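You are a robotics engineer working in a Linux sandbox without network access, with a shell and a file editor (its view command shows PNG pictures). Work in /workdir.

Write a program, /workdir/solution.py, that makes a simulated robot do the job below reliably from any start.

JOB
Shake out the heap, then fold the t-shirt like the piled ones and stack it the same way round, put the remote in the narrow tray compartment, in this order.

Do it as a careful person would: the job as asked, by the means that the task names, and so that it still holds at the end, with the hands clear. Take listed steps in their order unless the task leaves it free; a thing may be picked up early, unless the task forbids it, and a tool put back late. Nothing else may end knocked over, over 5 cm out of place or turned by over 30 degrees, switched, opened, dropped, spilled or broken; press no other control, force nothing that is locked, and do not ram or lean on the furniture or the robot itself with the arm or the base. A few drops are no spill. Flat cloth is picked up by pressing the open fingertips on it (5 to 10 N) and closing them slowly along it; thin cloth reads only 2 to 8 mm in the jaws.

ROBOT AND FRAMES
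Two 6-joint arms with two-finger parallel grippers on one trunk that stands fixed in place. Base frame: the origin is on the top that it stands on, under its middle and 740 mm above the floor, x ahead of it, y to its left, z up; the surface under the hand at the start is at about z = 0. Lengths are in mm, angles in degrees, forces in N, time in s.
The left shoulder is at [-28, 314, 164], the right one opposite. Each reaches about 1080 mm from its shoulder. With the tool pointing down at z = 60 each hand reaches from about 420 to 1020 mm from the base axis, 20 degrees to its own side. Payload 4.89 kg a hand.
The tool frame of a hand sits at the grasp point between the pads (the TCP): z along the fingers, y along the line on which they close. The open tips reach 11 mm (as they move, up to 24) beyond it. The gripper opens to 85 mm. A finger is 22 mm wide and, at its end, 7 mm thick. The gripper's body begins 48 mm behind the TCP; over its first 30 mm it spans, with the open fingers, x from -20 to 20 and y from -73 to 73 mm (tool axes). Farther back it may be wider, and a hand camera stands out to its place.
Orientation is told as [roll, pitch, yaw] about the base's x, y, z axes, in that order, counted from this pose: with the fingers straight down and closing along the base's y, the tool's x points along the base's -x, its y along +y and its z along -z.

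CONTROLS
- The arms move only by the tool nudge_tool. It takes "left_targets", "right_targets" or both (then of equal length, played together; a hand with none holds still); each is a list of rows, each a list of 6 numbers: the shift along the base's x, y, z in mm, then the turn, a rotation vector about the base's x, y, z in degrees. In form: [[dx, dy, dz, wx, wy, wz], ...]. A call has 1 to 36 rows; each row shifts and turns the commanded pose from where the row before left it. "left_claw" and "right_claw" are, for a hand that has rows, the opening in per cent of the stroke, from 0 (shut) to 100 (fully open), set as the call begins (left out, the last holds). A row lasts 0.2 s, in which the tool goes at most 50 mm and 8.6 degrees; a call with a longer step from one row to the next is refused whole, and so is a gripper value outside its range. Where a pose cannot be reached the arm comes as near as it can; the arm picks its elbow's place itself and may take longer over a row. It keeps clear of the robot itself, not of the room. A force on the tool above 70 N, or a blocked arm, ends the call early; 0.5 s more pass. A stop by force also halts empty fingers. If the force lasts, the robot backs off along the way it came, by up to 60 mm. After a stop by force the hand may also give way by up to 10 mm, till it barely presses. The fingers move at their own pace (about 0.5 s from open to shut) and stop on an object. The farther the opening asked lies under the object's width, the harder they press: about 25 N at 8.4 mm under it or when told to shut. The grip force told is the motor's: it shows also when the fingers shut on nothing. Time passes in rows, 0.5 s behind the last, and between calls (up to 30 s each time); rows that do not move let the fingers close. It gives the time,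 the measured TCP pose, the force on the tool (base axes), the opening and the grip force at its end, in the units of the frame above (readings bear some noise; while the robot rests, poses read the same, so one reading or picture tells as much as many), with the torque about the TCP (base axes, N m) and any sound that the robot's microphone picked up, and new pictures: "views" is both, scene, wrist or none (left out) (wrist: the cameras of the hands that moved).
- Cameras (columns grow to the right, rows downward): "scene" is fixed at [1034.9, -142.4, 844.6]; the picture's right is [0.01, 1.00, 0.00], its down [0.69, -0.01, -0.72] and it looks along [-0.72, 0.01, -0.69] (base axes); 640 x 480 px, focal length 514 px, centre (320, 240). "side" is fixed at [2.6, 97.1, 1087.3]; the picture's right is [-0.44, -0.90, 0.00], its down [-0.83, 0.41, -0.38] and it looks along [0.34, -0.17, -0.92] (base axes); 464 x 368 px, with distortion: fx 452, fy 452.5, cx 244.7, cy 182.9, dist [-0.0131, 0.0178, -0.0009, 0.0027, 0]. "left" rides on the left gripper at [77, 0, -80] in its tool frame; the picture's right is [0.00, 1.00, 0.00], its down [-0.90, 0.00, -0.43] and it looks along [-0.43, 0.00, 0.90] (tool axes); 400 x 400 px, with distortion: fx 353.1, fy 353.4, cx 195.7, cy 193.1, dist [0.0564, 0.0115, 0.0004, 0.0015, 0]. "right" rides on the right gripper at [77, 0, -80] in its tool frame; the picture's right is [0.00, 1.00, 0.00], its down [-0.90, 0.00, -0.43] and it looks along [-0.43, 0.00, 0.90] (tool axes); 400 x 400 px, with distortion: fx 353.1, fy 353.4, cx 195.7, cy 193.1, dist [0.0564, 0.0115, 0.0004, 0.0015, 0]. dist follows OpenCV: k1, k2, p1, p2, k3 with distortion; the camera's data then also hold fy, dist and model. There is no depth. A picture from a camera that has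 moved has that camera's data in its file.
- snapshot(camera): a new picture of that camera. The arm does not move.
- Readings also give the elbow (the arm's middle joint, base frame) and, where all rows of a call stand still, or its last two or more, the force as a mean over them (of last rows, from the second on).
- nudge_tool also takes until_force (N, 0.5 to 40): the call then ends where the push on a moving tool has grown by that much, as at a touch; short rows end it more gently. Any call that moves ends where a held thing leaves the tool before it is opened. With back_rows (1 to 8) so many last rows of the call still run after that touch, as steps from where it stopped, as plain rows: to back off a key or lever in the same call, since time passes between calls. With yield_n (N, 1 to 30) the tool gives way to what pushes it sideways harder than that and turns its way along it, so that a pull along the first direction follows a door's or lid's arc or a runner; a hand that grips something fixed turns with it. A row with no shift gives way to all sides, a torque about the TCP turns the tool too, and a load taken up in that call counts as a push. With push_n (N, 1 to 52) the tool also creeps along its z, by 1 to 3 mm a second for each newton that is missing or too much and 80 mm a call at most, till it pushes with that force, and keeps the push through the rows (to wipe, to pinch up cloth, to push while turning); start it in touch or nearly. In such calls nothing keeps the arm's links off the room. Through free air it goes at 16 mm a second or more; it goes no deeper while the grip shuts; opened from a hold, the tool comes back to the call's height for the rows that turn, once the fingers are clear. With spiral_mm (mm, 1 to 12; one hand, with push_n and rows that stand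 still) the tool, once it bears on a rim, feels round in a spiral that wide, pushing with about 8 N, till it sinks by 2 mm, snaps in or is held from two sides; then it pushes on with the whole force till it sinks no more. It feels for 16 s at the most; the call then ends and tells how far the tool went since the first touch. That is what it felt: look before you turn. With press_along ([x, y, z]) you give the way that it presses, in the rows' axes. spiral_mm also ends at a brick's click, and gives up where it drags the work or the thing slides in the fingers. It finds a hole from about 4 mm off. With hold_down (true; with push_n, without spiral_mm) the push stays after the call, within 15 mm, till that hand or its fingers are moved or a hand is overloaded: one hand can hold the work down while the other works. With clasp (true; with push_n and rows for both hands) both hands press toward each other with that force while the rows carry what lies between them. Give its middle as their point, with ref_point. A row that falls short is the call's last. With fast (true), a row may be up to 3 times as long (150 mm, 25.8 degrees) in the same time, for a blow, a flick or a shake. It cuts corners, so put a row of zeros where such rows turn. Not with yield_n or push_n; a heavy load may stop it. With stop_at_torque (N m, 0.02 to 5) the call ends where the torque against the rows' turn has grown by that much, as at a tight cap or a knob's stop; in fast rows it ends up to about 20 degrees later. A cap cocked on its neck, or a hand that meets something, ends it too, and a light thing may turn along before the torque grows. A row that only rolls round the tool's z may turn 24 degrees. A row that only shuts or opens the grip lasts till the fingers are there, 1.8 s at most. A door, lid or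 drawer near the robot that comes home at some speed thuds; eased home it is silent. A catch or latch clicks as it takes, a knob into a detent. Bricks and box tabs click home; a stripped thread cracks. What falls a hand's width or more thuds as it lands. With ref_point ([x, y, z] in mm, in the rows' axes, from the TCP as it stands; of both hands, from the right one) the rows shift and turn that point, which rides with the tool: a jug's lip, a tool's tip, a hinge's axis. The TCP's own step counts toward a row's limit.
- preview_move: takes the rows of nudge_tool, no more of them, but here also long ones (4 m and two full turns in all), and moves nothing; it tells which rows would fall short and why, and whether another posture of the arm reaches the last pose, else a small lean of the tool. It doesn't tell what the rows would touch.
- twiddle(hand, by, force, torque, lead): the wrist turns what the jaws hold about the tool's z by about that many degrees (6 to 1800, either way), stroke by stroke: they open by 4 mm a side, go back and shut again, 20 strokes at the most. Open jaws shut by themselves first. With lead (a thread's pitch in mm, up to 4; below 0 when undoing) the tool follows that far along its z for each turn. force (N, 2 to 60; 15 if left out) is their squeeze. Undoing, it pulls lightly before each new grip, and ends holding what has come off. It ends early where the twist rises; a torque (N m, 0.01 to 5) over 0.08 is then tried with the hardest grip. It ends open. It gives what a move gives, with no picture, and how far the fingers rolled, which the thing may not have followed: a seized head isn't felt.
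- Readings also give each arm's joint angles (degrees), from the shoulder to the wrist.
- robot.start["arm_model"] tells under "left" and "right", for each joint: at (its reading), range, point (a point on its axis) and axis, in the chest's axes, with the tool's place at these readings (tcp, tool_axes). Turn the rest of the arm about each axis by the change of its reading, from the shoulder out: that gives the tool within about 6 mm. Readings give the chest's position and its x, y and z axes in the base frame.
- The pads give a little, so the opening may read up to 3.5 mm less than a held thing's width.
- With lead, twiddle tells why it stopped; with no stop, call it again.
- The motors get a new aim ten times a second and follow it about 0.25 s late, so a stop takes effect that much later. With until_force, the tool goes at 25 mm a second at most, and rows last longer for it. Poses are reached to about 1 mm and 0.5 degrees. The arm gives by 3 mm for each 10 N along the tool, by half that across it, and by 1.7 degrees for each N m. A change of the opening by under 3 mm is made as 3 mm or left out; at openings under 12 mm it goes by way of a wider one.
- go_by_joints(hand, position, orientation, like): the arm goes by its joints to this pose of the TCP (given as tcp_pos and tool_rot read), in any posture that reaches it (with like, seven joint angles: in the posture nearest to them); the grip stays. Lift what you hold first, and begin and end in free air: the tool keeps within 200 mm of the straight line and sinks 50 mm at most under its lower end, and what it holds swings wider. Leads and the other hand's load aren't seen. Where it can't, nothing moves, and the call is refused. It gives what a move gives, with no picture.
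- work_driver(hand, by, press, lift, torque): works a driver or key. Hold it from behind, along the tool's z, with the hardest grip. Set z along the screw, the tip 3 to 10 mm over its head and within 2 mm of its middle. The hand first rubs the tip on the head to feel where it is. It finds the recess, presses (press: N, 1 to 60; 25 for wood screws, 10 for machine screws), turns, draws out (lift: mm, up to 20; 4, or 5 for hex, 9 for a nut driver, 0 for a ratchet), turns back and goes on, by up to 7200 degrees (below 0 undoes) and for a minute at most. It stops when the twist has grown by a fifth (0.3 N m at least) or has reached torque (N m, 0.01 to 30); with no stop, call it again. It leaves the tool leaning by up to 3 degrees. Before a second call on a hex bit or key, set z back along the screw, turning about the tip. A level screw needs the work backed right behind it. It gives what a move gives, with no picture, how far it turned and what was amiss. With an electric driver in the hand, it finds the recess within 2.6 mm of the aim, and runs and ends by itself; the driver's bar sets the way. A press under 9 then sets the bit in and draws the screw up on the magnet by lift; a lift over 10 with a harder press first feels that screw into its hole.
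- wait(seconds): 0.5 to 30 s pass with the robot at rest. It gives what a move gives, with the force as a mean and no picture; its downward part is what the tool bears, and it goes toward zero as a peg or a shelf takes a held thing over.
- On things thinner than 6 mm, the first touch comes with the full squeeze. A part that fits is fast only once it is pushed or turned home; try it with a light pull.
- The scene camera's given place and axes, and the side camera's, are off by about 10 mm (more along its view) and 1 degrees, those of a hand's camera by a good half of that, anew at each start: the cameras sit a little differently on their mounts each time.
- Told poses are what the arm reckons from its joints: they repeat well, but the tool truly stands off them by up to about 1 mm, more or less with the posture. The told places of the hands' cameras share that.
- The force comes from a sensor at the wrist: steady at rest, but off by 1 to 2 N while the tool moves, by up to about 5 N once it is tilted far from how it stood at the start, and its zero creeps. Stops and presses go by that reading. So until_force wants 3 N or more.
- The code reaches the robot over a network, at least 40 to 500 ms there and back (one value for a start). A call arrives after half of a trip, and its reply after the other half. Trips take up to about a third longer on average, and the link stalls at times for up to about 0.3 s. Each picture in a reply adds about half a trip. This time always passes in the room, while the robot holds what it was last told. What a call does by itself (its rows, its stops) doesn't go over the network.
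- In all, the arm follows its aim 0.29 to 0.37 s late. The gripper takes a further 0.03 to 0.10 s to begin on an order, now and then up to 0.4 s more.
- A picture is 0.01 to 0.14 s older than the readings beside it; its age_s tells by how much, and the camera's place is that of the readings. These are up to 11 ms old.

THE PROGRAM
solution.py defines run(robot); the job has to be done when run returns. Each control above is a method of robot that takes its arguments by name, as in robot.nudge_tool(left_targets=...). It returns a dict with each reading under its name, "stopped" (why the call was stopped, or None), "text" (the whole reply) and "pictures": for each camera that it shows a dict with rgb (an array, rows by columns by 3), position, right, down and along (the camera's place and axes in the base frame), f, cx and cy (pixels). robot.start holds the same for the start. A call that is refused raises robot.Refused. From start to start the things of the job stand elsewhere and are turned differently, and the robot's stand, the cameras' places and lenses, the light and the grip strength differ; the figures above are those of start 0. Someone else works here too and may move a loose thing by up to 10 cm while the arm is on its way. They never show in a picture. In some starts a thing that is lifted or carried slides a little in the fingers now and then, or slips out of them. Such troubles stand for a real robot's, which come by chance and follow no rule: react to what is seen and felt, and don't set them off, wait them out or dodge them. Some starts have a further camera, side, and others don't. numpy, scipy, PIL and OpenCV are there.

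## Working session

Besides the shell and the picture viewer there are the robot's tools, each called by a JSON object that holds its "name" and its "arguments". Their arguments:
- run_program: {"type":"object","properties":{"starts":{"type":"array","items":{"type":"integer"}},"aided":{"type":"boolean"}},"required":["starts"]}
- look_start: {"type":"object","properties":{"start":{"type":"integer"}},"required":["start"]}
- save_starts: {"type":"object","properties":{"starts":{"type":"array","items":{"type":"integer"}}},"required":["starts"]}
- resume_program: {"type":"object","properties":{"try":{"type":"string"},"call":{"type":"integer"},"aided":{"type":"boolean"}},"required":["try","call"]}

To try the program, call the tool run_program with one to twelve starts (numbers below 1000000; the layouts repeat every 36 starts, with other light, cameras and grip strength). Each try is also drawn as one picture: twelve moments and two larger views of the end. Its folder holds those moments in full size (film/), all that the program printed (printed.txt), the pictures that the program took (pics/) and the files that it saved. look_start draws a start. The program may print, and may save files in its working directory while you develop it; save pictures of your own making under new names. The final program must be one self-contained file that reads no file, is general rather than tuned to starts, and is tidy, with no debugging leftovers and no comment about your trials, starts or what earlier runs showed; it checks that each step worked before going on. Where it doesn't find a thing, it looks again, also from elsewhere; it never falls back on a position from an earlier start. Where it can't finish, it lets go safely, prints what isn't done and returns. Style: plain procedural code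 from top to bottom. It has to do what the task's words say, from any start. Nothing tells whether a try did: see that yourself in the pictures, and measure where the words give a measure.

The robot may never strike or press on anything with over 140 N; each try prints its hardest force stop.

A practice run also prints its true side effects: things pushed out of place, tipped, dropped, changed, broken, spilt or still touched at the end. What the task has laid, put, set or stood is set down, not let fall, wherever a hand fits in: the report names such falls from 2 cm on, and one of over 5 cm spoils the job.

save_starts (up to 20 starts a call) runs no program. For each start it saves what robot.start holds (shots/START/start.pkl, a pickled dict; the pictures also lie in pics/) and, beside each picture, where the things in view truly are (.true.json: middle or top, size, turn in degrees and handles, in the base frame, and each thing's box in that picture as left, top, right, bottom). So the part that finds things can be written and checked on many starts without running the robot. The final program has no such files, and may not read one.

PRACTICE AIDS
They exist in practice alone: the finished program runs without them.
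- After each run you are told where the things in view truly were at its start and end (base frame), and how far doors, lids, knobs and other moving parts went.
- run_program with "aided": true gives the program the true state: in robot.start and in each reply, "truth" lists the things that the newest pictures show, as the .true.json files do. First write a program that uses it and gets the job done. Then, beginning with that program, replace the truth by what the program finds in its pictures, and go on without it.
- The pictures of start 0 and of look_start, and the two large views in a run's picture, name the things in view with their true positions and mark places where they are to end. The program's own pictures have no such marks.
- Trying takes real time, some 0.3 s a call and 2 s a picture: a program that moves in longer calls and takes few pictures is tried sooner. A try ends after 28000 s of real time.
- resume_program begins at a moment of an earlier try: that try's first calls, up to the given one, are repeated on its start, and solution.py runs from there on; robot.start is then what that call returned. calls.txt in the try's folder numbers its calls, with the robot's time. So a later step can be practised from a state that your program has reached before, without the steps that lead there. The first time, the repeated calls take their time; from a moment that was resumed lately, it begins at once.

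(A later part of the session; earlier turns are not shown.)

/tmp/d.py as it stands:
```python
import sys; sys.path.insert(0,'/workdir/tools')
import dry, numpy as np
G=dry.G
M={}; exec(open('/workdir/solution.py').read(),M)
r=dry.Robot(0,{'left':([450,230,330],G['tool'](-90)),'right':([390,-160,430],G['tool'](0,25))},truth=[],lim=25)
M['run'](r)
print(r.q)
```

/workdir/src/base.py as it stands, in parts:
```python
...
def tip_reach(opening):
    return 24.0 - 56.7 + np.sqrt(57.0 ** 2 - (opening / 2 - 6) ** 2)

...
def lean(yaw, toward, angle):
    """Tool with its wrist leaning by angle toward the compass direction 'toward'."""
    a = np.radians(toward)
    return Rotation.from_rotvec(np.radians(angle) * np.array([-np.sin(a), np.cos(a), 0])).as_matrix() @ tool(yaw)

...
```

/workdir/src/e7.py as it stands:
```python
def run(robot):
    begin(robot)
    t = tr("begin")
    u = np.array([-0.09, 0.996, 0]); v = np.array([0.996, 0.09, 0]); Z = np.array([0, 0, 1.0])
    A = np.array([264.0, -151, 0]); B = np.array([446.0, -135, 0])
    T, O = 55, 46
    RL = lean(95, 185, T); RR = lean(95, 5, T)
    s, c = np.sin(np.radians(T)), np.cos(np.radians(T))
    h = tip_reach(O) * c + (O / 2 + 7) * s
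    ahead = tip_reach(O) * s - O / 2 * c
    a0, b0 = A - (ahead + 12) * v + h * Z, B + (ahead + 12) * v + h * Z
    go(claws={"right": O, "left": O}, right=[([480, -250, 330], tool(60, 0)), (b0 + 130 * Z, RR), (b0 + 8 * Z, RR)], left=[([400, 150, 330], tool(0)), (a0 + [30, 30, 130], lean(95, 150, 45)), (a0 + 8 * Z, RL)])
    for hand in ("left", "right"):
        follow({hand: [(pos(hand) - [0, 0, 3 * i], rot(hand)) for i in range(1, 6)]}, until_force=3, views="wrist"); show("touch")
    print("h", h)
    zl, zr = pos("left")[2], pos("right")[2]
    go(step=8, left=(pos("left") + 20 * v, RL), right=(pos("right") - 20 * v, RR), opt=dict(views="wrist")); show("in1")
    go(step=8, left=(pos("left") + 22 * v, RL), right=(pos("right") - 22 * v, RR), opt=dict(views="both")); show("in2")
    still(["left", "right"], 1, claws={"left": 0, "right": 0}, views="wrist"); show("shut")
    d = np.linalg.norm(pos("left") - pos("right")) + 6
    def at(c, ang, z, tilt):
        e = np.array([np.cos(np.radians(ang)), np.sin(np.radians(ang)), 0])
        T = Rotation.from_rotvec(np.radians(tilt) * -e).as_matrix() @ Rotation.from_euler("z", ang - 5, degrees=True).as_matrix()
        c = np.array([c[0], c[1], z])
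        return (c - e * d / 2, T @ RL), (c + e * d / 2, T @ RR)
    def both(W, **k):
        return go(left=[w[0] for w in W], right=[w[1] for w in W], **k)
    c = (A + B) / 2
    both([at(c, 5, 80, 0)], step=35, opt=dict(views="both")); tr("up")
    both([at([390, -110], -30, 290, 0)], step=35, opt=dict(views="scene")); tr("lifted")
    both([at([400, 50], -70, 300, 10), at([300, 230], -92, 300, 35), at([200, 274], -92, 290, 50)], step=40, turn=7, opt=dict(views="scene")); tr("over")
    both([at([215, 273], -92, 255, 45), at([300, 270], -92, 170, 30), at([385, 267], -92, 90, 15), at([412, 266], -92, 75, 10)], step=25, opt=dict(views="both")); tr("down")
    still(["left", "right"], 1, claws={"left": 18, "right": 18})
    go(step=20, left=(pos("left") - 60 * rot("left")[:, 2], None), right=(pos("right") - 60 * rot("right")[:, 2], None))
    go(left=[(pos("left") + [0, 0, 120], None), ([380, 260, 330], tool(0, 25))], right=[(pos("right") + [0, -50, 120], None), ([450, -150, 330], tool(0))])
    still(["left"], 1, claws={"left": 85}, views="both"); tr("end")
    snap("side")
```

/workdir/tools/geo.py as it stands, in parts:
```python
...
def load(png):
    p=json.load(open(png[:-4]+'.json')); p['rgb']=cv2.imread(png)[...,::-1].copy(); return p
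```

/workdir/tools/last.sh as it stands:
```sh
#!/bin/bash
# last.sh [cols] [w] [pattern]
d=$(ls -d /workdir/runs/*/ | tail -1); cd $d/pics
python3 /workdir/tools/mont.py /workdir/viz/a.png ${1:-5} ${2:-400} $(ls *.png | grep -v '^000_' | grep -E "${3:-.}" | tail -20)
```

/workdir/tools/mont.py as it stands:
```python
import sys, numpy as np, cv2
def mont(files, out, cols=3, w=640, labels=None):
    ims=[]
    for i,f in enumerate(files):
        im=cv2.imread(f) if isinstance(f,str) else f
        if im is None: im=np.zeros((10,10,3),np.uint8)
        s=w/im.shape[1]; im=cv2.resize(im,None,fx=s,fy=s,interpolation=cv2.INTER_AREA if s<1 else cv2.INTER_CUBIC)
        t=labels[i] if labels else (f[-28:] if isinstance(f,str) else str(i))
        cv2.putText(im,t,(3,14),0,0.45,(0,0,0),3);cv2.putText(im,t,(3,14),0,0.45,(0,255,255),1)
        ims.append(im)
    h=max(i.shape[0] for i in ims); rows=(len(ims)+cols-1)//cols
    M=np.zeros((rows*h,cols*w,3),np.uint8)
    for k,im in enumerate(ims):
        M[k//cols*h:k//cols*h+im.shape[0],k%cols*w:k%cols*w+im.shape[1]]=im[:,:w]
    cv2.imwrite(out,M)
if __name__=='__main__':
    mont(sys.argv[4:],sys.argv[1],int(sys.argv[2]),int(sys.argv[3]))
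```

```bash
cd /workdir && python3 - <<'E'
s=open('src/e7.py').read()
s=s.replace("""    T, O = 55, 46
    RL = lean(95, 185, T); RR = lean(95, 5, T)
    s, c = np.sin(np.radians(T)), np.cos(np.radians(T))
    h = tip_reach(O) * c + (O / 2 + 7) * s
    ahead = tip_reach(O) * s - O / 2 * c
    a0, b0 = A - (ahead + 12) * v + h * Z, B + (ahead + 12) * v + h * Z
""","""    O = 46
    RL = lean(95, 185, 43); RR = lean(95, 5, 60)
    def off(T):
        s, c = np.sin(np.radians(T)), np.cos(np.radians(T))
        return tip_reach(O) * s - O / 2 * c + 12, tip_reach(O) * c + (O / 2 + 7) * s
    h = off(43), off(60)
    a0, b0 = A - h[0][0] * v + h[0][1] * Z, B + h[1][0] * v + h[1][1] * Z
""").replace("lean(95, 150, 45)","lean(95, 150, 35)").replace("at([390, -110], -30, 290, 0)","at([430, -110], -30, 290, 0)").replace("at([400, 50], -70, 300, 10), at([300, 230], -92, 300, 35), at([200, 274], -92, 290, 50)","at([450, 30], -75, 300, 25), at([330, 200], -92, 300, 45), at([200, 274], -92, 290, 55)").replace("at([215, 273], -92, 255, 45), at([300, 270], -92, 170, 30), at([385, 267], -92, 90, 15), at([412, 266], -92, 75, 10)","at([215, 273], -92, 255, 55), at([300, 270], -92, 170, 40), at([385, 267], -92, 90, 25), at([412, 266], -92, 75, 15)")
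open('src/e7.py','w').write(s)
E
cat src/base.py src/e7.py > solution.py; python3 /tmp/d.py | grep '!!'
```

```text
  !! call 1 {'arms': (8, array([ 254., -152.,   44.]))}
  !! call 2 {'arms': (8, array([ 254., -152.,   41.]))}
  !! call 3 {'arms': (9, array([ 465., -133.,   39.]))}
  !! call 4 {'arms': (9, array([ 261., -151.,   38.]))}
  !! call 5 {'arms': (13, array([ 281., -149.,   38.]))}
  !! call 6 {'arms': (20, array([ 296., -148.,   38.]))}
  !! call 7 {'arms': (8, array([ 288., -149.,   80.]))}
```

{"name": "resume_program", "arguments": {"try": "007_start0", "call": 48, "aided": true}}

```text
start 0: the program ran to its end; ended at 158 s after 15 calls; force stops 0; side effects: none; picture: runs/009_start0/film.png
truly, at the start (base frame, mm): teal t-shirt middle [351.0, -204.0, 32.0], its own corners (two of the hem, then the upper outer ends) [[436.0, -189.0, 2.0], [359.0, -208.0, 1.0], [303.0, -106.0, 1.0], [408.0, -278.0, 1.0]], the middle of its top edge [261.0, -177.0, 2.0], 20% lying open; remote middle [447.0, -530.0, 13.0], turned 69.0 degrees; narrow tray compartment top [474.0, 258.0, 4.0], turned 87.0 degrees; folded t-shirt middle [305.0, 270.0, 35.0], turned 88.0 degrees; show tray middle [339.0, 265.0, 12.0], turned 87.0 degrees; folded t-shirt middle [298.0, 271.0, 14.0], turned 86.0 degrees
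truly, at the end (base frame, mm): teal t-shirt middle [309.0, -17.0, 36.0], its own corners (two of the hem, then the upper outer ends) [[324.0, -79.0, 2.0], [364.0, 44.0, 1.0], [278.0, 46.0, 3.0], [293.0, -1.0, 22.0]], the middle of its top edge [285.0, -60.0, 8.0], 19% lying open; remote middle [447.0, -530.0, 13.0], turned 69.0 degrees; narrow tray compartment top [474.0, 258.0, 4.0], turned 87.0 degrees; folded t-shirt middle [305.0, 270.0, 35.0], turned 88.0 degrees; folded t-shirt middle [298.0, 271.0, 14.0], turned 86.0 degrees; show tray middle [339.0, 265.0, 12.0], turned 87.0 degrees
=0
touch | t=137.4 wall=10 | l p=[255.7, -149.5, 48.6] r=[-42.3, 1.2, 94.8] F=[0.0, 2.2, 0.5] o=46.4 g=0 | r p=[465.8, -133.3, 38.3] r=[60.1, -0.1, 94.7] F=[-0.9, -1.9, -2.7] o=46.0 g=0
h ((np.float64(9.982240814299418), np.float64(36.33462797503867)), (np.float64(19.297845253807836), np.float64(36.83370313100404)))
in1 | t=138.8 wall=16 | l p=[274.8, -148.2, 48.3] r=[-43.2, -0.2, 94.7] F=[0.1, 1.8, 0.0] o=46.4 g=0 | r p=[446.2, -135.1, 38.0] r=[60.1, -0.1, 94.7] F=[-0.6, -1.5, -3.2] o=46.4 g=0
in2 | t=140.2 wall=25 | l p=[296.9, -145.9, 48.2] r=[-42.7, -0.3, 95.2] F=[-0.1, 2.1, 0.1] o=46.4 g=0 | r p=[423.9, -137.3, 37.7] r=[60.1, -0.1, 95.2] F=[-0.5, -1.6, -2.9] o=46.4 g=0
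shut | t=141.6 wall=35 | l p=[297.0, -145.7, 47.9] r=[-42.8, -0.3, 95.2] F=[-0.2, 2.2, -0.1] o=0.0 g=20 | r p=[424.0, -137.4, 37.7] r=[60.1, 0.0, 95.2] F=[-0.4, -2.1, -3.3] o=3.6 g=25
up | t=142.8 wall=44 | l p=[288.9, -149.5, 79.6] r=[-43.2, 0.3, 95.2] F=[-0.1, 2.5, -0.6] o=0.0 g=20 | r p=[422.1, -137.4, 79.8] r=[60.1, 0.0, 95.2] F=[-1.7, -1.7, -4.1] o=3.6 g=25
   own [[461, -8, 28], [304, 46, 11], [365, -271, 11], [384, -266, 1]] neck [390.0, -343.0, 2.0] open 0.5 top 78.0 ctr [364.0, -164.0, 18.0]
lifted | t=145.1 wall=61 | l p=[371.8, -76.4, 291.4] r=[-42.9, 0.0, 59.8] F=[-0.2, 1.8, -1.4] o=0.0 g=20 | r p=[487.4, -143.1, 290.2] r=[59.6, 0.0, 59.8] F=[-1.6, -2.1, -5.6] o=3.6 g=25
   own [[520, -144, 99], [475, -55, 2], [416, -166, 7], [423, -140, 120]] neck [474.0, -165.0, 79.0] open 0.15 top 288.0 ctr [458.0, -138.0, 144.0]
over | t=149.6 wall=96 | l p=[202.5, 340.4, 290.2] r=[-43.3, 54.9, -2.1] F=[1.0, -0.6, -3.7] o=0.0 g=21 | r p=[197.6, 206.9, 289.8] r=[60.4, 55.2, -1.9] F=[-0.9, -2.4, -5.6] o=3.6 g=24
   own [[210, 183, 90], [282, 205, 48], [189, 202, 27], [201, 233, 143]] neck [148.0, 198.0, 105.0] open 0.12 top 303.0 ctr [197.0, 221.0, 159.0]
down | t=150.6 wall=107 | l p=[205.8, 340.4, 281.6] r=[-43.2, 55.0, -2.2] F=[0.3, -0.2, -3.0] o=0.0 g=20 | r p=[205.3, 207.1, 272.0] r=[60.6, 55.1, -1.3] F=[-1.3, -2.7, -5.3] o=3.6 g=24
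   own [[205, 188, 71], [282, 205, 49], [187, 195, 30], [196, 236, 126]] neck [144.0, 197.0, 90.0] open 0.13 top 286.0 ctr [196.0, 222.0, 143.0]
end | t=158.2 wall=152 | l p=[379.8, 258.9, 330.6] r=[0.1, 24.9, 0.0] F=[0.1, -1.2, -0.6] o=85.1 g=0 | r p=[450.5, -149.6, 330.3] r=[0.2, 0.0, 0.0] F=[-0.3, 0.6, -0.3] o=17.7 g=0
   own [[324, -79, 2], [364, 44, 1], [278, 46, 3], [293, -1, 22]] neck [285.0, -60.0, 8.0] open 0.19 top 134.0 ctr [309.0, -17.0, 36.0]
```

```bash
cd /workdir && tools/last.sh 5 400 && ls runs/009_start0/pics | wc -l
```

```text
44
```

View /workdir/viz/a.png

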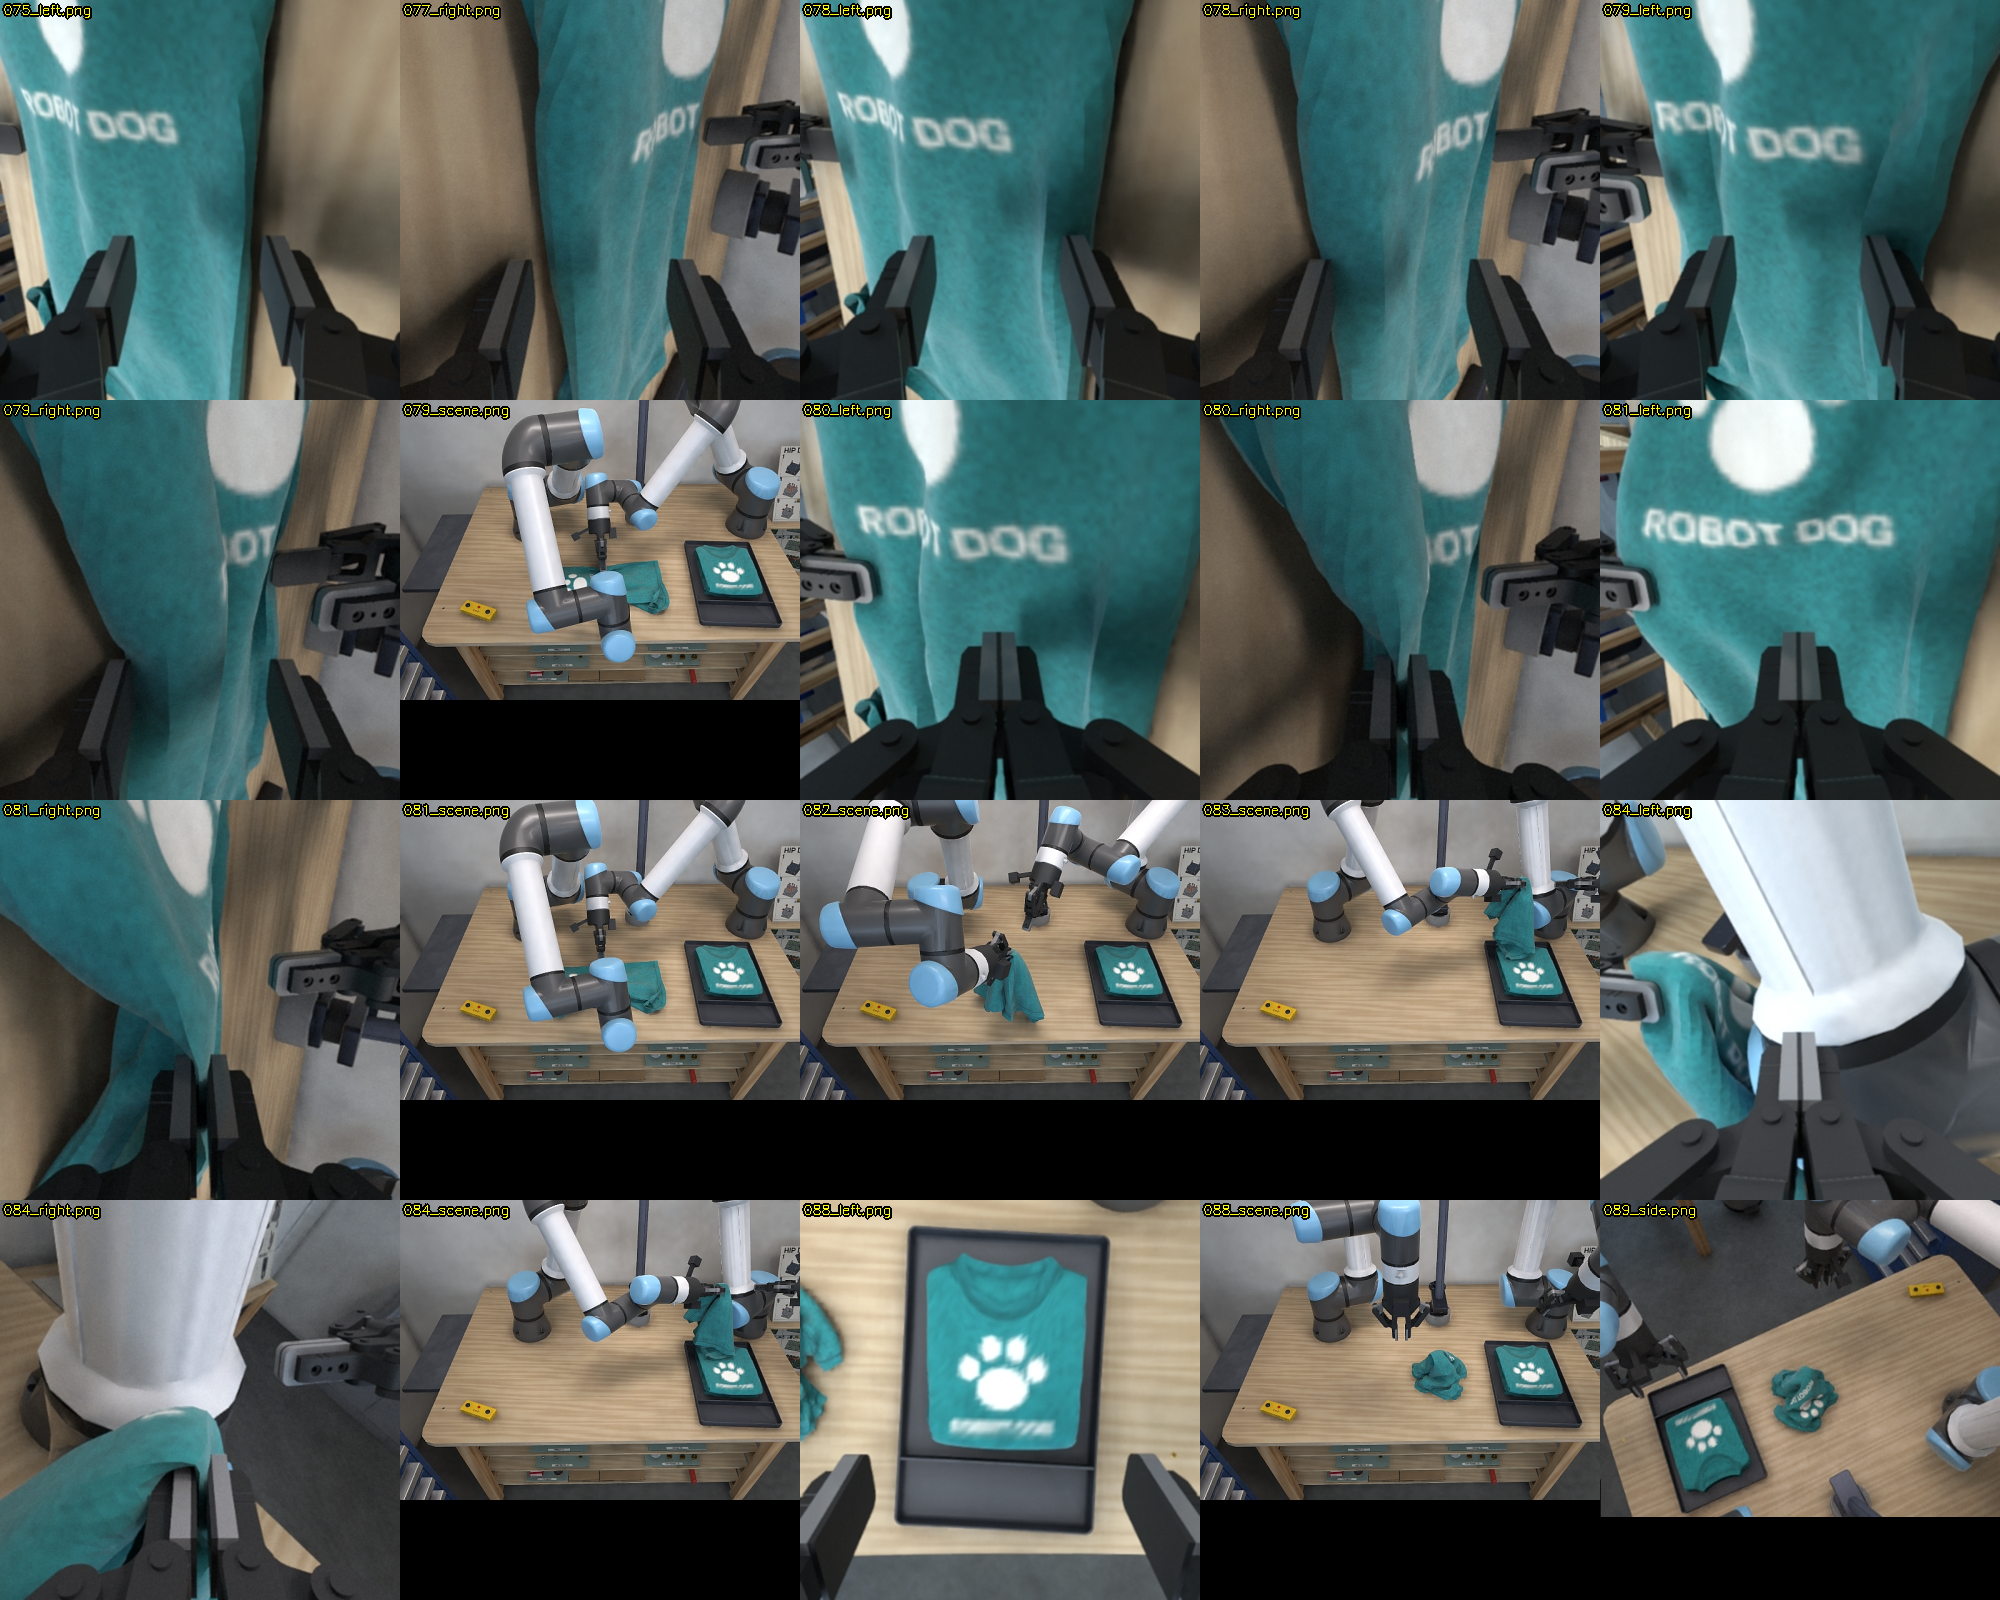

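```bash
cd /workdir && cat runs/009_start0/printed.txt | cut -c1-330; python3 - <<'E'
import sys; sys.path.insert(0,'tools')
from geo import *; from mont import mont
mont(['runs/009_start0/pics/%s.png'%n for n in ('079_scene','083_scene','079_right','080_left')],'viz/a.png',2,800)
E
```

```text
begin | t=128.1 wall=0 | l p=[450.2, 229.3, 330.2] r=[-0.1, 0.2, -90.2] F=[0.3, -0.2, -0.5] o=20.3 g=0 | r p=[390.9, -160.1, 429.4] r=[0.1, 25.1, 0.3] F=[-0.7, -0.7, -1.6] o=85.1 g=0
   own [[463, 9, 28], [302, 47, 11], [366, -272, 11], [384, -269, 1]] neck [381.0, -349.0, 2.0] open 0.53 top 33.0 ctr [368.0, -165.0, 10.0]
touch | t=135.9 wall=8 | l p=[255.7, -149.5, 48.6] r=[-42.3, 1.2, 94.8] F=[0.0, 2.6, 0.6] o=46.4 g=0 | r p=[465.7, -133.1, 44.4] r=[60.1, -0.1, 94.7] F=[-0.9, -1.6, -2.4] o=46.0 g=0
touch | t=137.4 wall=10 | l p=[255.7, -149.5, 48.6] r=[-42.3, 1.2, 94.8] F=[0.0, 2.2, 0.5] o=46.4 g=0 | r p=[465.8, -133.3, 38.3] r=[60.1, -0.1, 94.7] F=[-0.9, -1.9, -2.7] o=46.0 g=0
h ((np.float64(9.982240814299418), np.float64(36.33462797503867)), (np.float64(19.297845253807836), np.float64(36.83370313100404)))
in1 | t=138.8 wall=16 | l p=[274.8, -148.2, 48.3] r=[-43.2, -0.2, 94.7] F=[0.1, 1.8, 0.0] o=46.4 g=0 | r p=[446.2, -135.1, 38.0] r=[60.1, -0.1, 94.7] F=[-0.6, -1.5, -3.2] o=46.4 g=0
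in2 | t=140.2 wall=25 | l p=[296.9, -145.9, 48.2] r=[-42.7, -0.3, 95.2] F=[-0.1, 2.1, 0.1] o=46.4 g=0 | r p=[423.9, -137.3, 37.7] r=[60.1, -0.1, 95.2] F=[-0.5, -1.6, -2.9] o=46.4 g=0
shut | t=141.6 wall=35 | l p=[297.0, -145.7, 47.9] r=[-42.8, -0.3, 95.2] F=[-0.2, 2.2, -0.1] o=0.0 g=20 | r p=[424.0, -137.4, 37.7] r=[60.1, 0.0, 95.2] F=[-0.4, -2.1, -3.3] o=3.6 g=25
up | t=142.8 wall=44 | l p=[288.9, -149.5, 79.6] r=[-43.2, 0.3, 95.2] F=[-0.1, 2.5, -0.6] o=0.0 g=20 | r p=[422.1, -137.4, 79.8] r=[60.1, 0.0, 95.2] F=[-1.7, -1.7, -4.1] o=3.6 g=25
   own [[461, -8, 28], [304, 46, 11], [365, -271, 11], [384, -266, 1]] neck [390.0, -343.0, 2.0] open 0.5 top 78.0 ctr [364.0, -164.0, 18.0]
lifted | t=145.1 wall=61 | l p=[371.8, -76.4, 291.4] r=[-42.9, 0.0, 59.8] F=[-0.2, 1.8, -1.4] o=0.0 g=20 | r p=[487.4, -143.1, 290.2] r=[59.6, 0.0, 59.8] F=[-1.6, -2.1, -5.6] o=3.6 g=25
   own [[520, -144, 99], [475, -55, 2], [416, -166, 7], [423, -140, 120]] neck [474.0, -165.0, 79.0] open 0.15 top 288.0 ctr [458.0, -138.0, 144.0]
over | t=149.6 wall=96 | l p=[202.5, 340.4, 290.2] r=[-43.3, 54.9, -2.1] F=[1.0, -0.6, -3.7] o=0.0 g=21 | r p=[197.6, 206.9, 289.8] r=[60.4, 55.2, -1.9] F=[-0.9, -2.4, -5.6] o=3.6 g=24
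   own [[210, 183, 90], [282, 205, 48], [189, 202, 27], [201, 233, 143]] neck [148.0, 198.0, 105.0] open 0.12 top 303.0 ctr [197.0, 221.0, 159.0]
down | t=150.6 wall=107 | l p=[205.8, 340.4, 281.6] r=[-43.2, 55.0, -2.2] F=[0.3, -0.2, -3.0] o=0.0 g=20 | r p=[205.3, 207.1, 272.0] r=[60.6, 55.1, -1.3] F=[-1.3, -2.7, -5.3] o=3.6 g=24
   own [[205, 188, 71], [282, 205, 49], [187, 195, 30], [196, 236, 126]] neck [144.0, 197.0, 90.0] open 0.13 top 286.0 ctr [196.0, 222.0, 143.0]
end | t=158.2 wall=152 | l p=[379.8, 258.9, 330.6] r=[0.1, 24.9, 0.0] F=[0.1, -1.2, -0.6] o=85.1 g=0 | r p=[450.5, -149.6, 330.3] r=[0.2, 0.0, 0.0] F=[-0.3, 0.6, -0.3] o=17.7 g=0
   own [[324, -79, 2], [364, 44, 1], [278, 46, 3], [293, -1, 22]] neck [285.0, -60.0, 8.0] open 0.19 top 134.0 ctr [309.0, -17.0, 36.0]
```

View /workdir/viz/a.png

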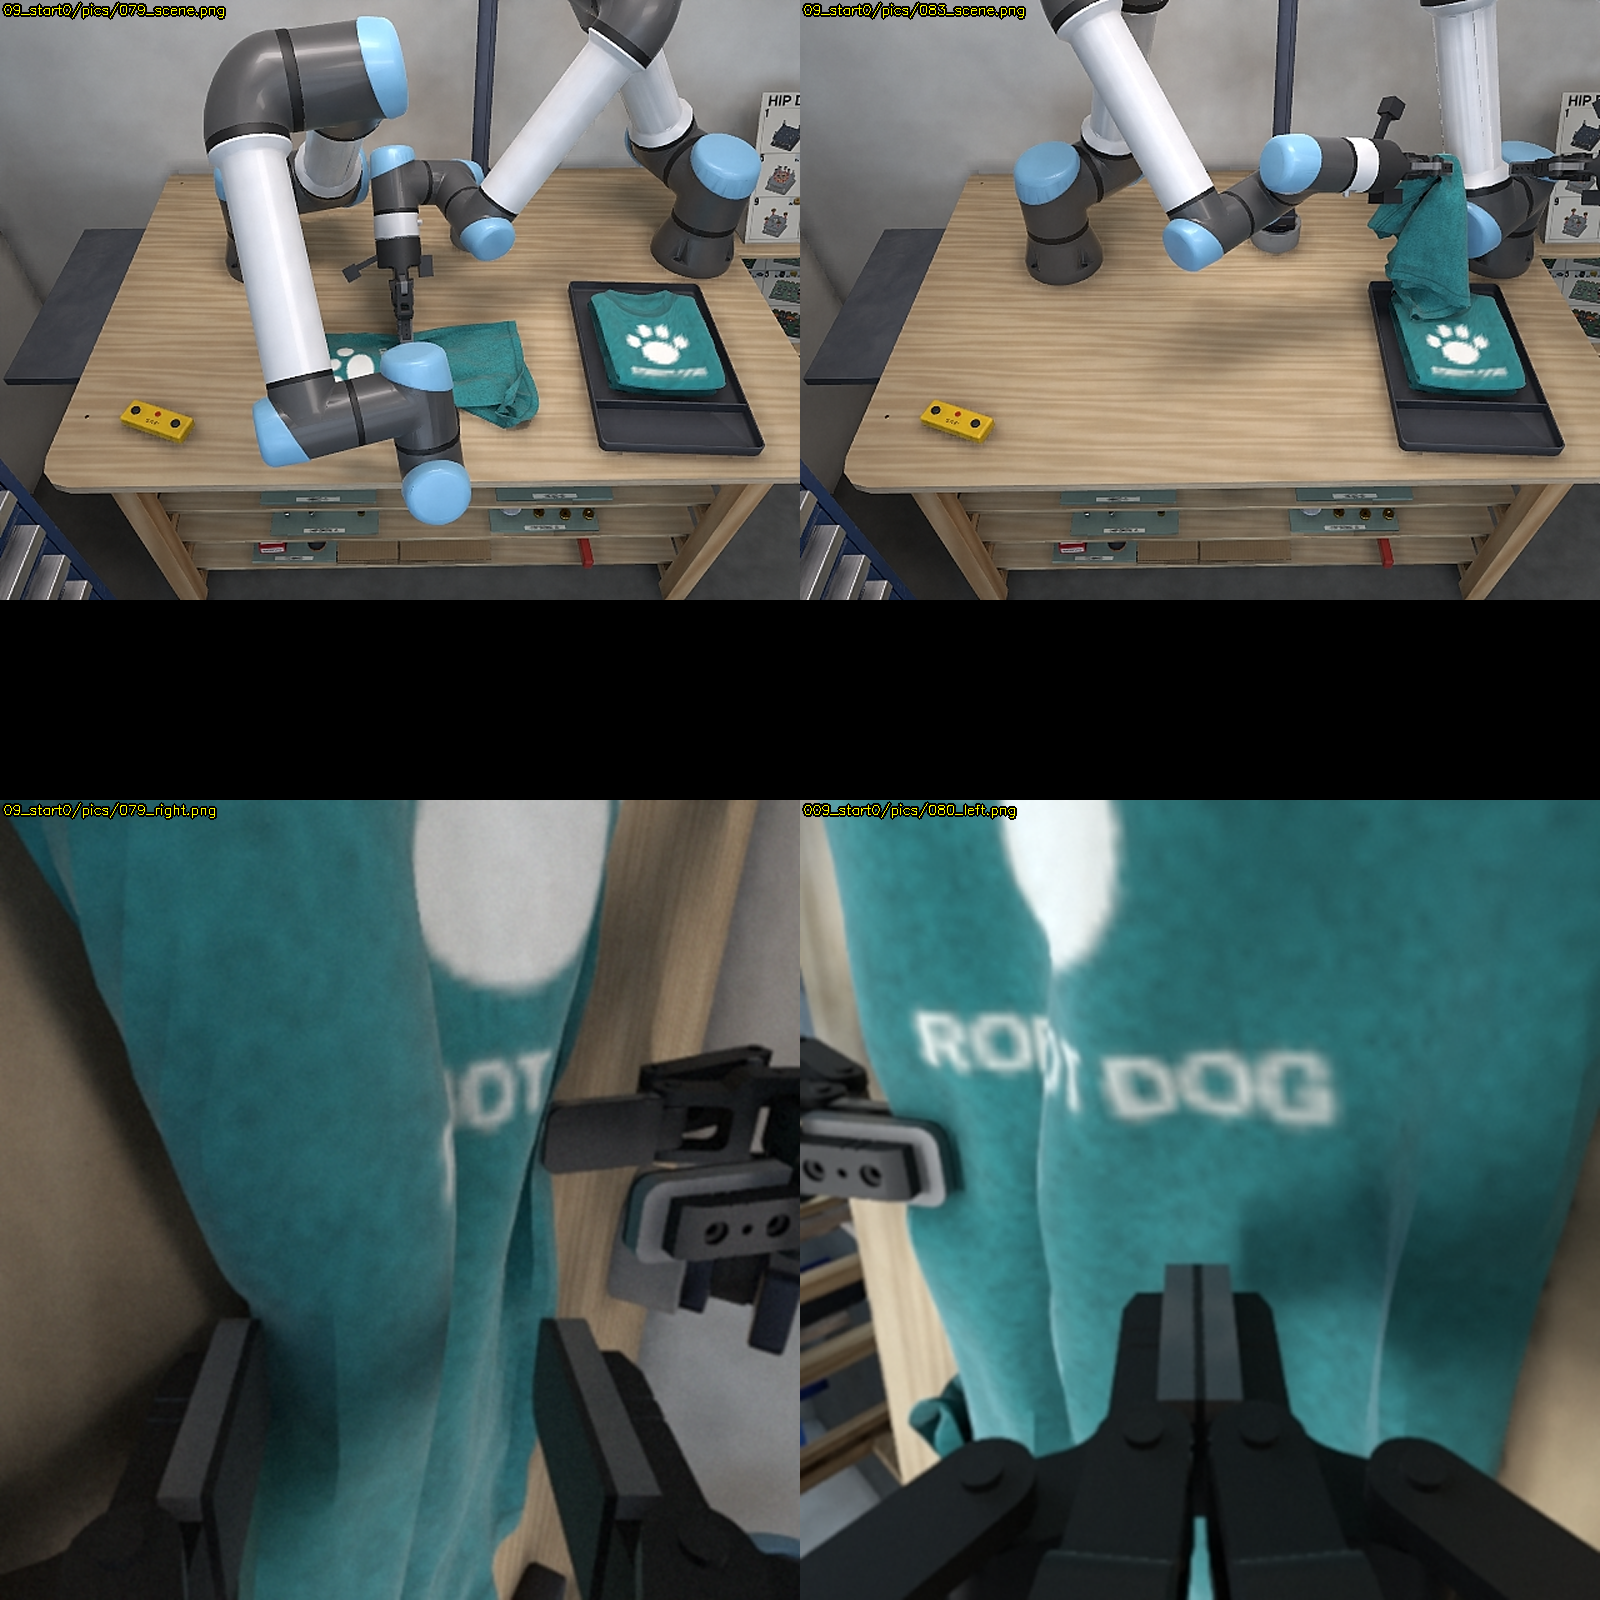

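```bash
cd /workdir && python3 - <<'E'
import pickle,numpy as np
np.set_printoptions(suppress=True,linewidth=160,precision=2)
for s in (0,7):
    d=pickle.load(open(f'shots/{s}/start.pkl','rb'))
    print([k for k in d])
    for h in ('left','right'):
        m=d['arm_model'][h]
        for k,v in m.items(): print(h,k,np.array(v).tolist() if k!='note' else v)
    print(d['chest position'],d['chest axes'])
for s in range(0,36,3):
    d=pickle.load(open(f'shots/{s}/start.pkl','rb'))
    print(s,d['chest position'],np.array(d['chest axes'])[0],d['arm_model']['left']['point'][0],d['arm_model']['right']['point'][0],d['arm_model']['left']['range'][6],d['arm_model']['right']['range'][6], d['left_joint angles'], d['right_joint angles'])
E
```

```text
['stopped', 'text', 't', 'left_tcp_pos', 'left_tool_rot', 'left_wrist_force', 'left_torque', 'left_opening', 'left_grip_force', 'left_joint angles', 'left_elbow', 'right_tcp_pos', 'right_tool_rot', 'right_wrist_force', 'right_torque', 'right_opening', 'right_grip_force', 'right_joint angles', 'right_elbow', 'chest position', 'chest axes', 'pictures', 'arm_model']
left at [39.86, 6.26, 0.0, 84.47, 90.67, 90.07, 39.92]
left range [[-170.0, 170.0], [-95.0, 112.0], [0.0, 0.0], [2.0, 164.0], [-66.0, 273.0], [-170.0, 170.0], [-175.0, 175.0]]
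left point [[60.0, 420.0, 0.0], [-28.4, 314.1, 0.0], [-28.4, 314.1, 0.0], [91.1, 384.9, 422.5], [392.0, 133.7, 417.6], [310.6, 36.2, 417.6], [387.3, -27.7, 317.5]]
left axis [[0.0, 0.0, -1.0], [0.6409, 0.7676, 0.0], [0.0, 0.0, 0.0], [0.6409, 0.7676, 0.0], [-0.6409, -0.7676, 0.0], [0.7676, -0.6409, -0.001], [0.0, -0.0016, 1.0]]
left slides [False, False, False, False, False, False, False]
left tcp [387.3, -27.5, 175.4]
left tool_axes [[-1.0, -0.001, 0.0], [-0.001, 1.0, 0.0016], [0.0, 0.0016, -1.0]]
right at [-18.68, -15.46, 0.0, 113.55, 98.07, 89.97, -18.66]
right range [[-170.0, 170.0], [-95.0, 112.0], [0.0, 0.0], [2.0, 164.0], [-66.0, 273.0], [-170.0, 170.0], [-175.0, 175.0]]
right point [[60.0, -420.0, 0.0], [104.2, -289.3, 0.0], [104.2, -289.3, 0.0], [-45.1, -377.1, 409.7], [322.6, -501.4, 354.5], [363.2, -381.1, 354.5], [458.0, -413.1, 254.4]]
right axis [[0.0, 0.0, 1.0], [0.3203, 0.9473, 0.0], [0.0, 0.0, 0.0], [0.3203, 0.9473, 0.0], [-0.3203, -0.9473, 0.0], [-0.9473, 0.3203, 0.0003], [-0.0002, 0.0006, -1.0]]
right slides [False, False, False, False, False, False, False]
right tcp [457.9, -413.0, 112.4]
right tool_axes [[-1.0, 0.0005, 0.0002], [0.0005, 1.0, 0.0006], [-0.0002, 0.0006, -1.0]]
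[-0.0, 0.2, 164.1] [[1.0, 0.0, 0.0], [0.0, 1.0, 0.0], [0.0, 0.0, 1.0]]
['stopped', 'text', 't', 'left_tcp_pos', 'left_tool_rot', 'left_wrist_force', 'left_torque', 'left_opening', 'left_grip_force', 'left_joint angles', 'left_elbow', 'right_tcp_pos', 'right_tool_rot', 'right_wrist_force', 'right_torque', 'right_opening', 'right_grip_force', 'right_joint angles', 'right_elbow', 'chest position', 'chest axes', 'pictures', 'arm_model']
left at [22.58, 14.09, 0.0, 80.38, 94.45, 90.02, 22.62]
left range [[-170.0, 170.0], [-95.0, 112.0], [0.0, 0.0], [2.0, 164.0], [-66.0, 273.0], [-170.0, 170.0], [-175.0, 175.0]]
left point [[60.0, 420.0, 0.0], [7.0, 292.6, 0.0], [7.0, 292.6, 0.0], [152.8, 373.8, 412.3], [513.7, 223.7, 381.7], [464.9, 106.5, 381.7], [557.2, 68.1, 281.7]]
left axis [[0.0, 0.0, -1.0], [0.384, 0.9233, 0.0], [0.0, 0.0, 0.0], [0.384, 0.9233, 0.0], [-0.384, -0.9233, 0.0], [0.9233, -0.384, -0.0004], [0.0002, -0.0004, 1.0]]
left slides [False, False, False, False, False, False, False]
left tcp [557.2, 68.2, 139.6]
left tool_axes [[-1.0, -0.0007, 0.0002], [-0.0007, 1.0, 0.0004], [-0.0002, 0.0004, -1.0]]
right at [-20.29, -18.98, 0.0, 114.08, 95.1, 90.01, -20.28]
right range [[-170.0, 170.0], [-95.0, 112.0], [0.0, 0.0], [2.0, 164.0], [-66.0, 273.0], [-170.0, 170.0], [-175.0, 175.0]]
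right point [[60.0, -420.0, 0.0], [107.9, -290.6, 0.0], [107.9, -290.6, 0.0], [-67.2, -365.5, 401.9], [299.0, -500.9, 367.1], [343.1, -381.8, 367.1], [436.8, -416.5, 267.1]]
right axis [[0.0, 0.0, 1.0], [0.3468, 0.938, 0.0], [0.0, 0.0, 0.0], [0.3468, 0.938, 0.0], [-0.3468, -0.938, 0.0], [-0.938, 0.3468, 0.0], [0.0, -0.0001, -1.0]]
right slides [False, False, False, False, False, False, False]
right tcp [436.8, -416.5, 125.0]
right tool_axes [[-1.0, 0.0001, 0.0], [0.0001, 1.0, -0.0001], [0.0, -0.0001, -1.0]]
[0.2, -0.2, 164.1] [[1.0, 0.0, 0.0], [0.0, 1.0, 0.0], [0.0, 0.0, 1.0]]
0 [-0.0, 0.2, 164.1] [1. 0. 0.] [60.0, 420.0, 0.0] [60.0, -420.0, 0.0] [-175.0, 175.0] [-175.0, 175.0] [39.9, 6.3, 0.0, 84.5, 90.7, 90.1, 39.9] [-18.7, -15.5, 0.0, 113.6, 98.1, 90.0, -18.7]
3 [-0.1, -0.0, 163.8] [1. 0. 0.] [60.0, 420.0, 0.0] [60.0, -420.0, 0.0] [-175.0, 175.0] [-175.0, 175.0] [28.6, 21.0, 0.0, 71.4, 92.3, 90.0, 28.6] [-19.4, -9.1, 0.0, 99.2, 90.1, 90.0, -19.4]
6 [-0.1, 0.0, 164.1] [1. 0. 0.] [60.0, 420.0, 0.0] [60.0, -420.0, 0.0] [-175.0, 175.0] [-175.0, 175.0] [28.0, 20.2, 0.0, 69.0, 89.3, 90.0, 28.0] [-27.4, -21.5, 0.0, 114.1, 92.5, 90.0, -27.4]
9 [-0.1, -0.0, 164.0] [1. 0. 0.] [60.0, 420.0, 0.0] [60.0, -420.0, 0.0] [-175.0, 175.0] [-175.0, 175.0] [24.8, 16.8, 0.0, 67.8, 84.5, 90.1, 25.0] [-24.0, -12.6, 0.0, 109.6, 97.0, 90.0, -24.1]
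12 [0.0, 0.0, 163.9] [ 1. -0.  0.] [60.0, 420.0, 0.0] [60.0, -420.0, 0.0] [-175.0, 175.0] [-175.0, 175.0] [33.3, 12.9, 0.0, 84.6, 97.6, 90.0, 33.3] [-14.9, -13.2, 0.0, 105.8, 92.6, 90.2, -14.9]
15 [-0.1, 0.3, 164.0] [1. 0. 0.] [60.0, 420.0, 0.0] [60.0, -420.0, 0.0] [-175.0, 175.0] [-175.0, 175.0] [30.5, 23.5, 0.0, 61.9, 85.4, 90.0, 30.6] [-17.4, -10.2, 0.0, 96.8, 86.6, 90.0, -17.3]
18 [-0.2, 0.1, 163.9] [1. 0. 0.] [60.0, 420.0, 0.0] [60.0, -420.0, 0.0] [-175.0, 175.0] [-175.0, 175.0] [29.9, 8.7, 0.0, 88.0, 96.7, 90.0, 29.9] [-68.6, 7.6, 0.0, 89.3, 96.9, 90.0, -68.6]
21 [0.2, 0.0, 163.9] [1. 0. 0.] [60.0, 420.0, 0.0] [60.0, -420.0, 0.0] [-175.0, 175.0] [-175.0, 175.0] [20.1, 22.4, 0.0, 71.1, 93.6, 90.0, 20.1] [-30.5, -19.3, 0.0, 113.5, 94.2, 90.0, -30.5]
24 [-0.1, 0.2, 164.1] [ 1. -0.  0.] [60.0, 420.0, 0.0] [60.0, -420.0, 0.0] [-175.0, 175.0] [-175.0, 175.0] [27.9, 20.1, 0.0, 70.8, 90.9, 90.0, 27.9] [-66.9, -9.5, 0.0, 105.9, 96.4, 90.0, -66.8]
27 [0.0, 0.0, 164.0] [ 1. -0.  0.] [60.0, 420.0, 0.0] [60.0, -420.0, 0.0] [-175.0, 175.0] [-175.0, 175.0] [31.1, 24.1, 0.0, 63.6, 87.8, 90.0, 31.3] [-68.4, 6.5, 0.0, 87.2, 93.7, 90.0, -68.4]
30 [0.1, 0.0, 164.1] [ 1. -0.  0.] [60.0, 420.0, 0.0] [60.0, -420.0, 0.0] [-175.0, 175.0] [-175.0, 175.0] [33.2, 12.8, 0.0, 83.3, 96.0, 90.0, 33.3] [-89.8, -16.0, 0.0, 104.4, 88.5, 90.0, -89.7]
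33 [0.1, -0.1, 164.0] [ 1. -0.  0.] [60.0, 420.0, 0.0] [60.0, -420.0, 0.0] [-175.0, 175.0] [-175.0, 175.0] [25.7, 17.5, 0.0, 74.6, 92.1, 90.0, 25.7] [-33.3, -11.1, 0.0, 96.4, 85.4, 90.0, -33.2]
```

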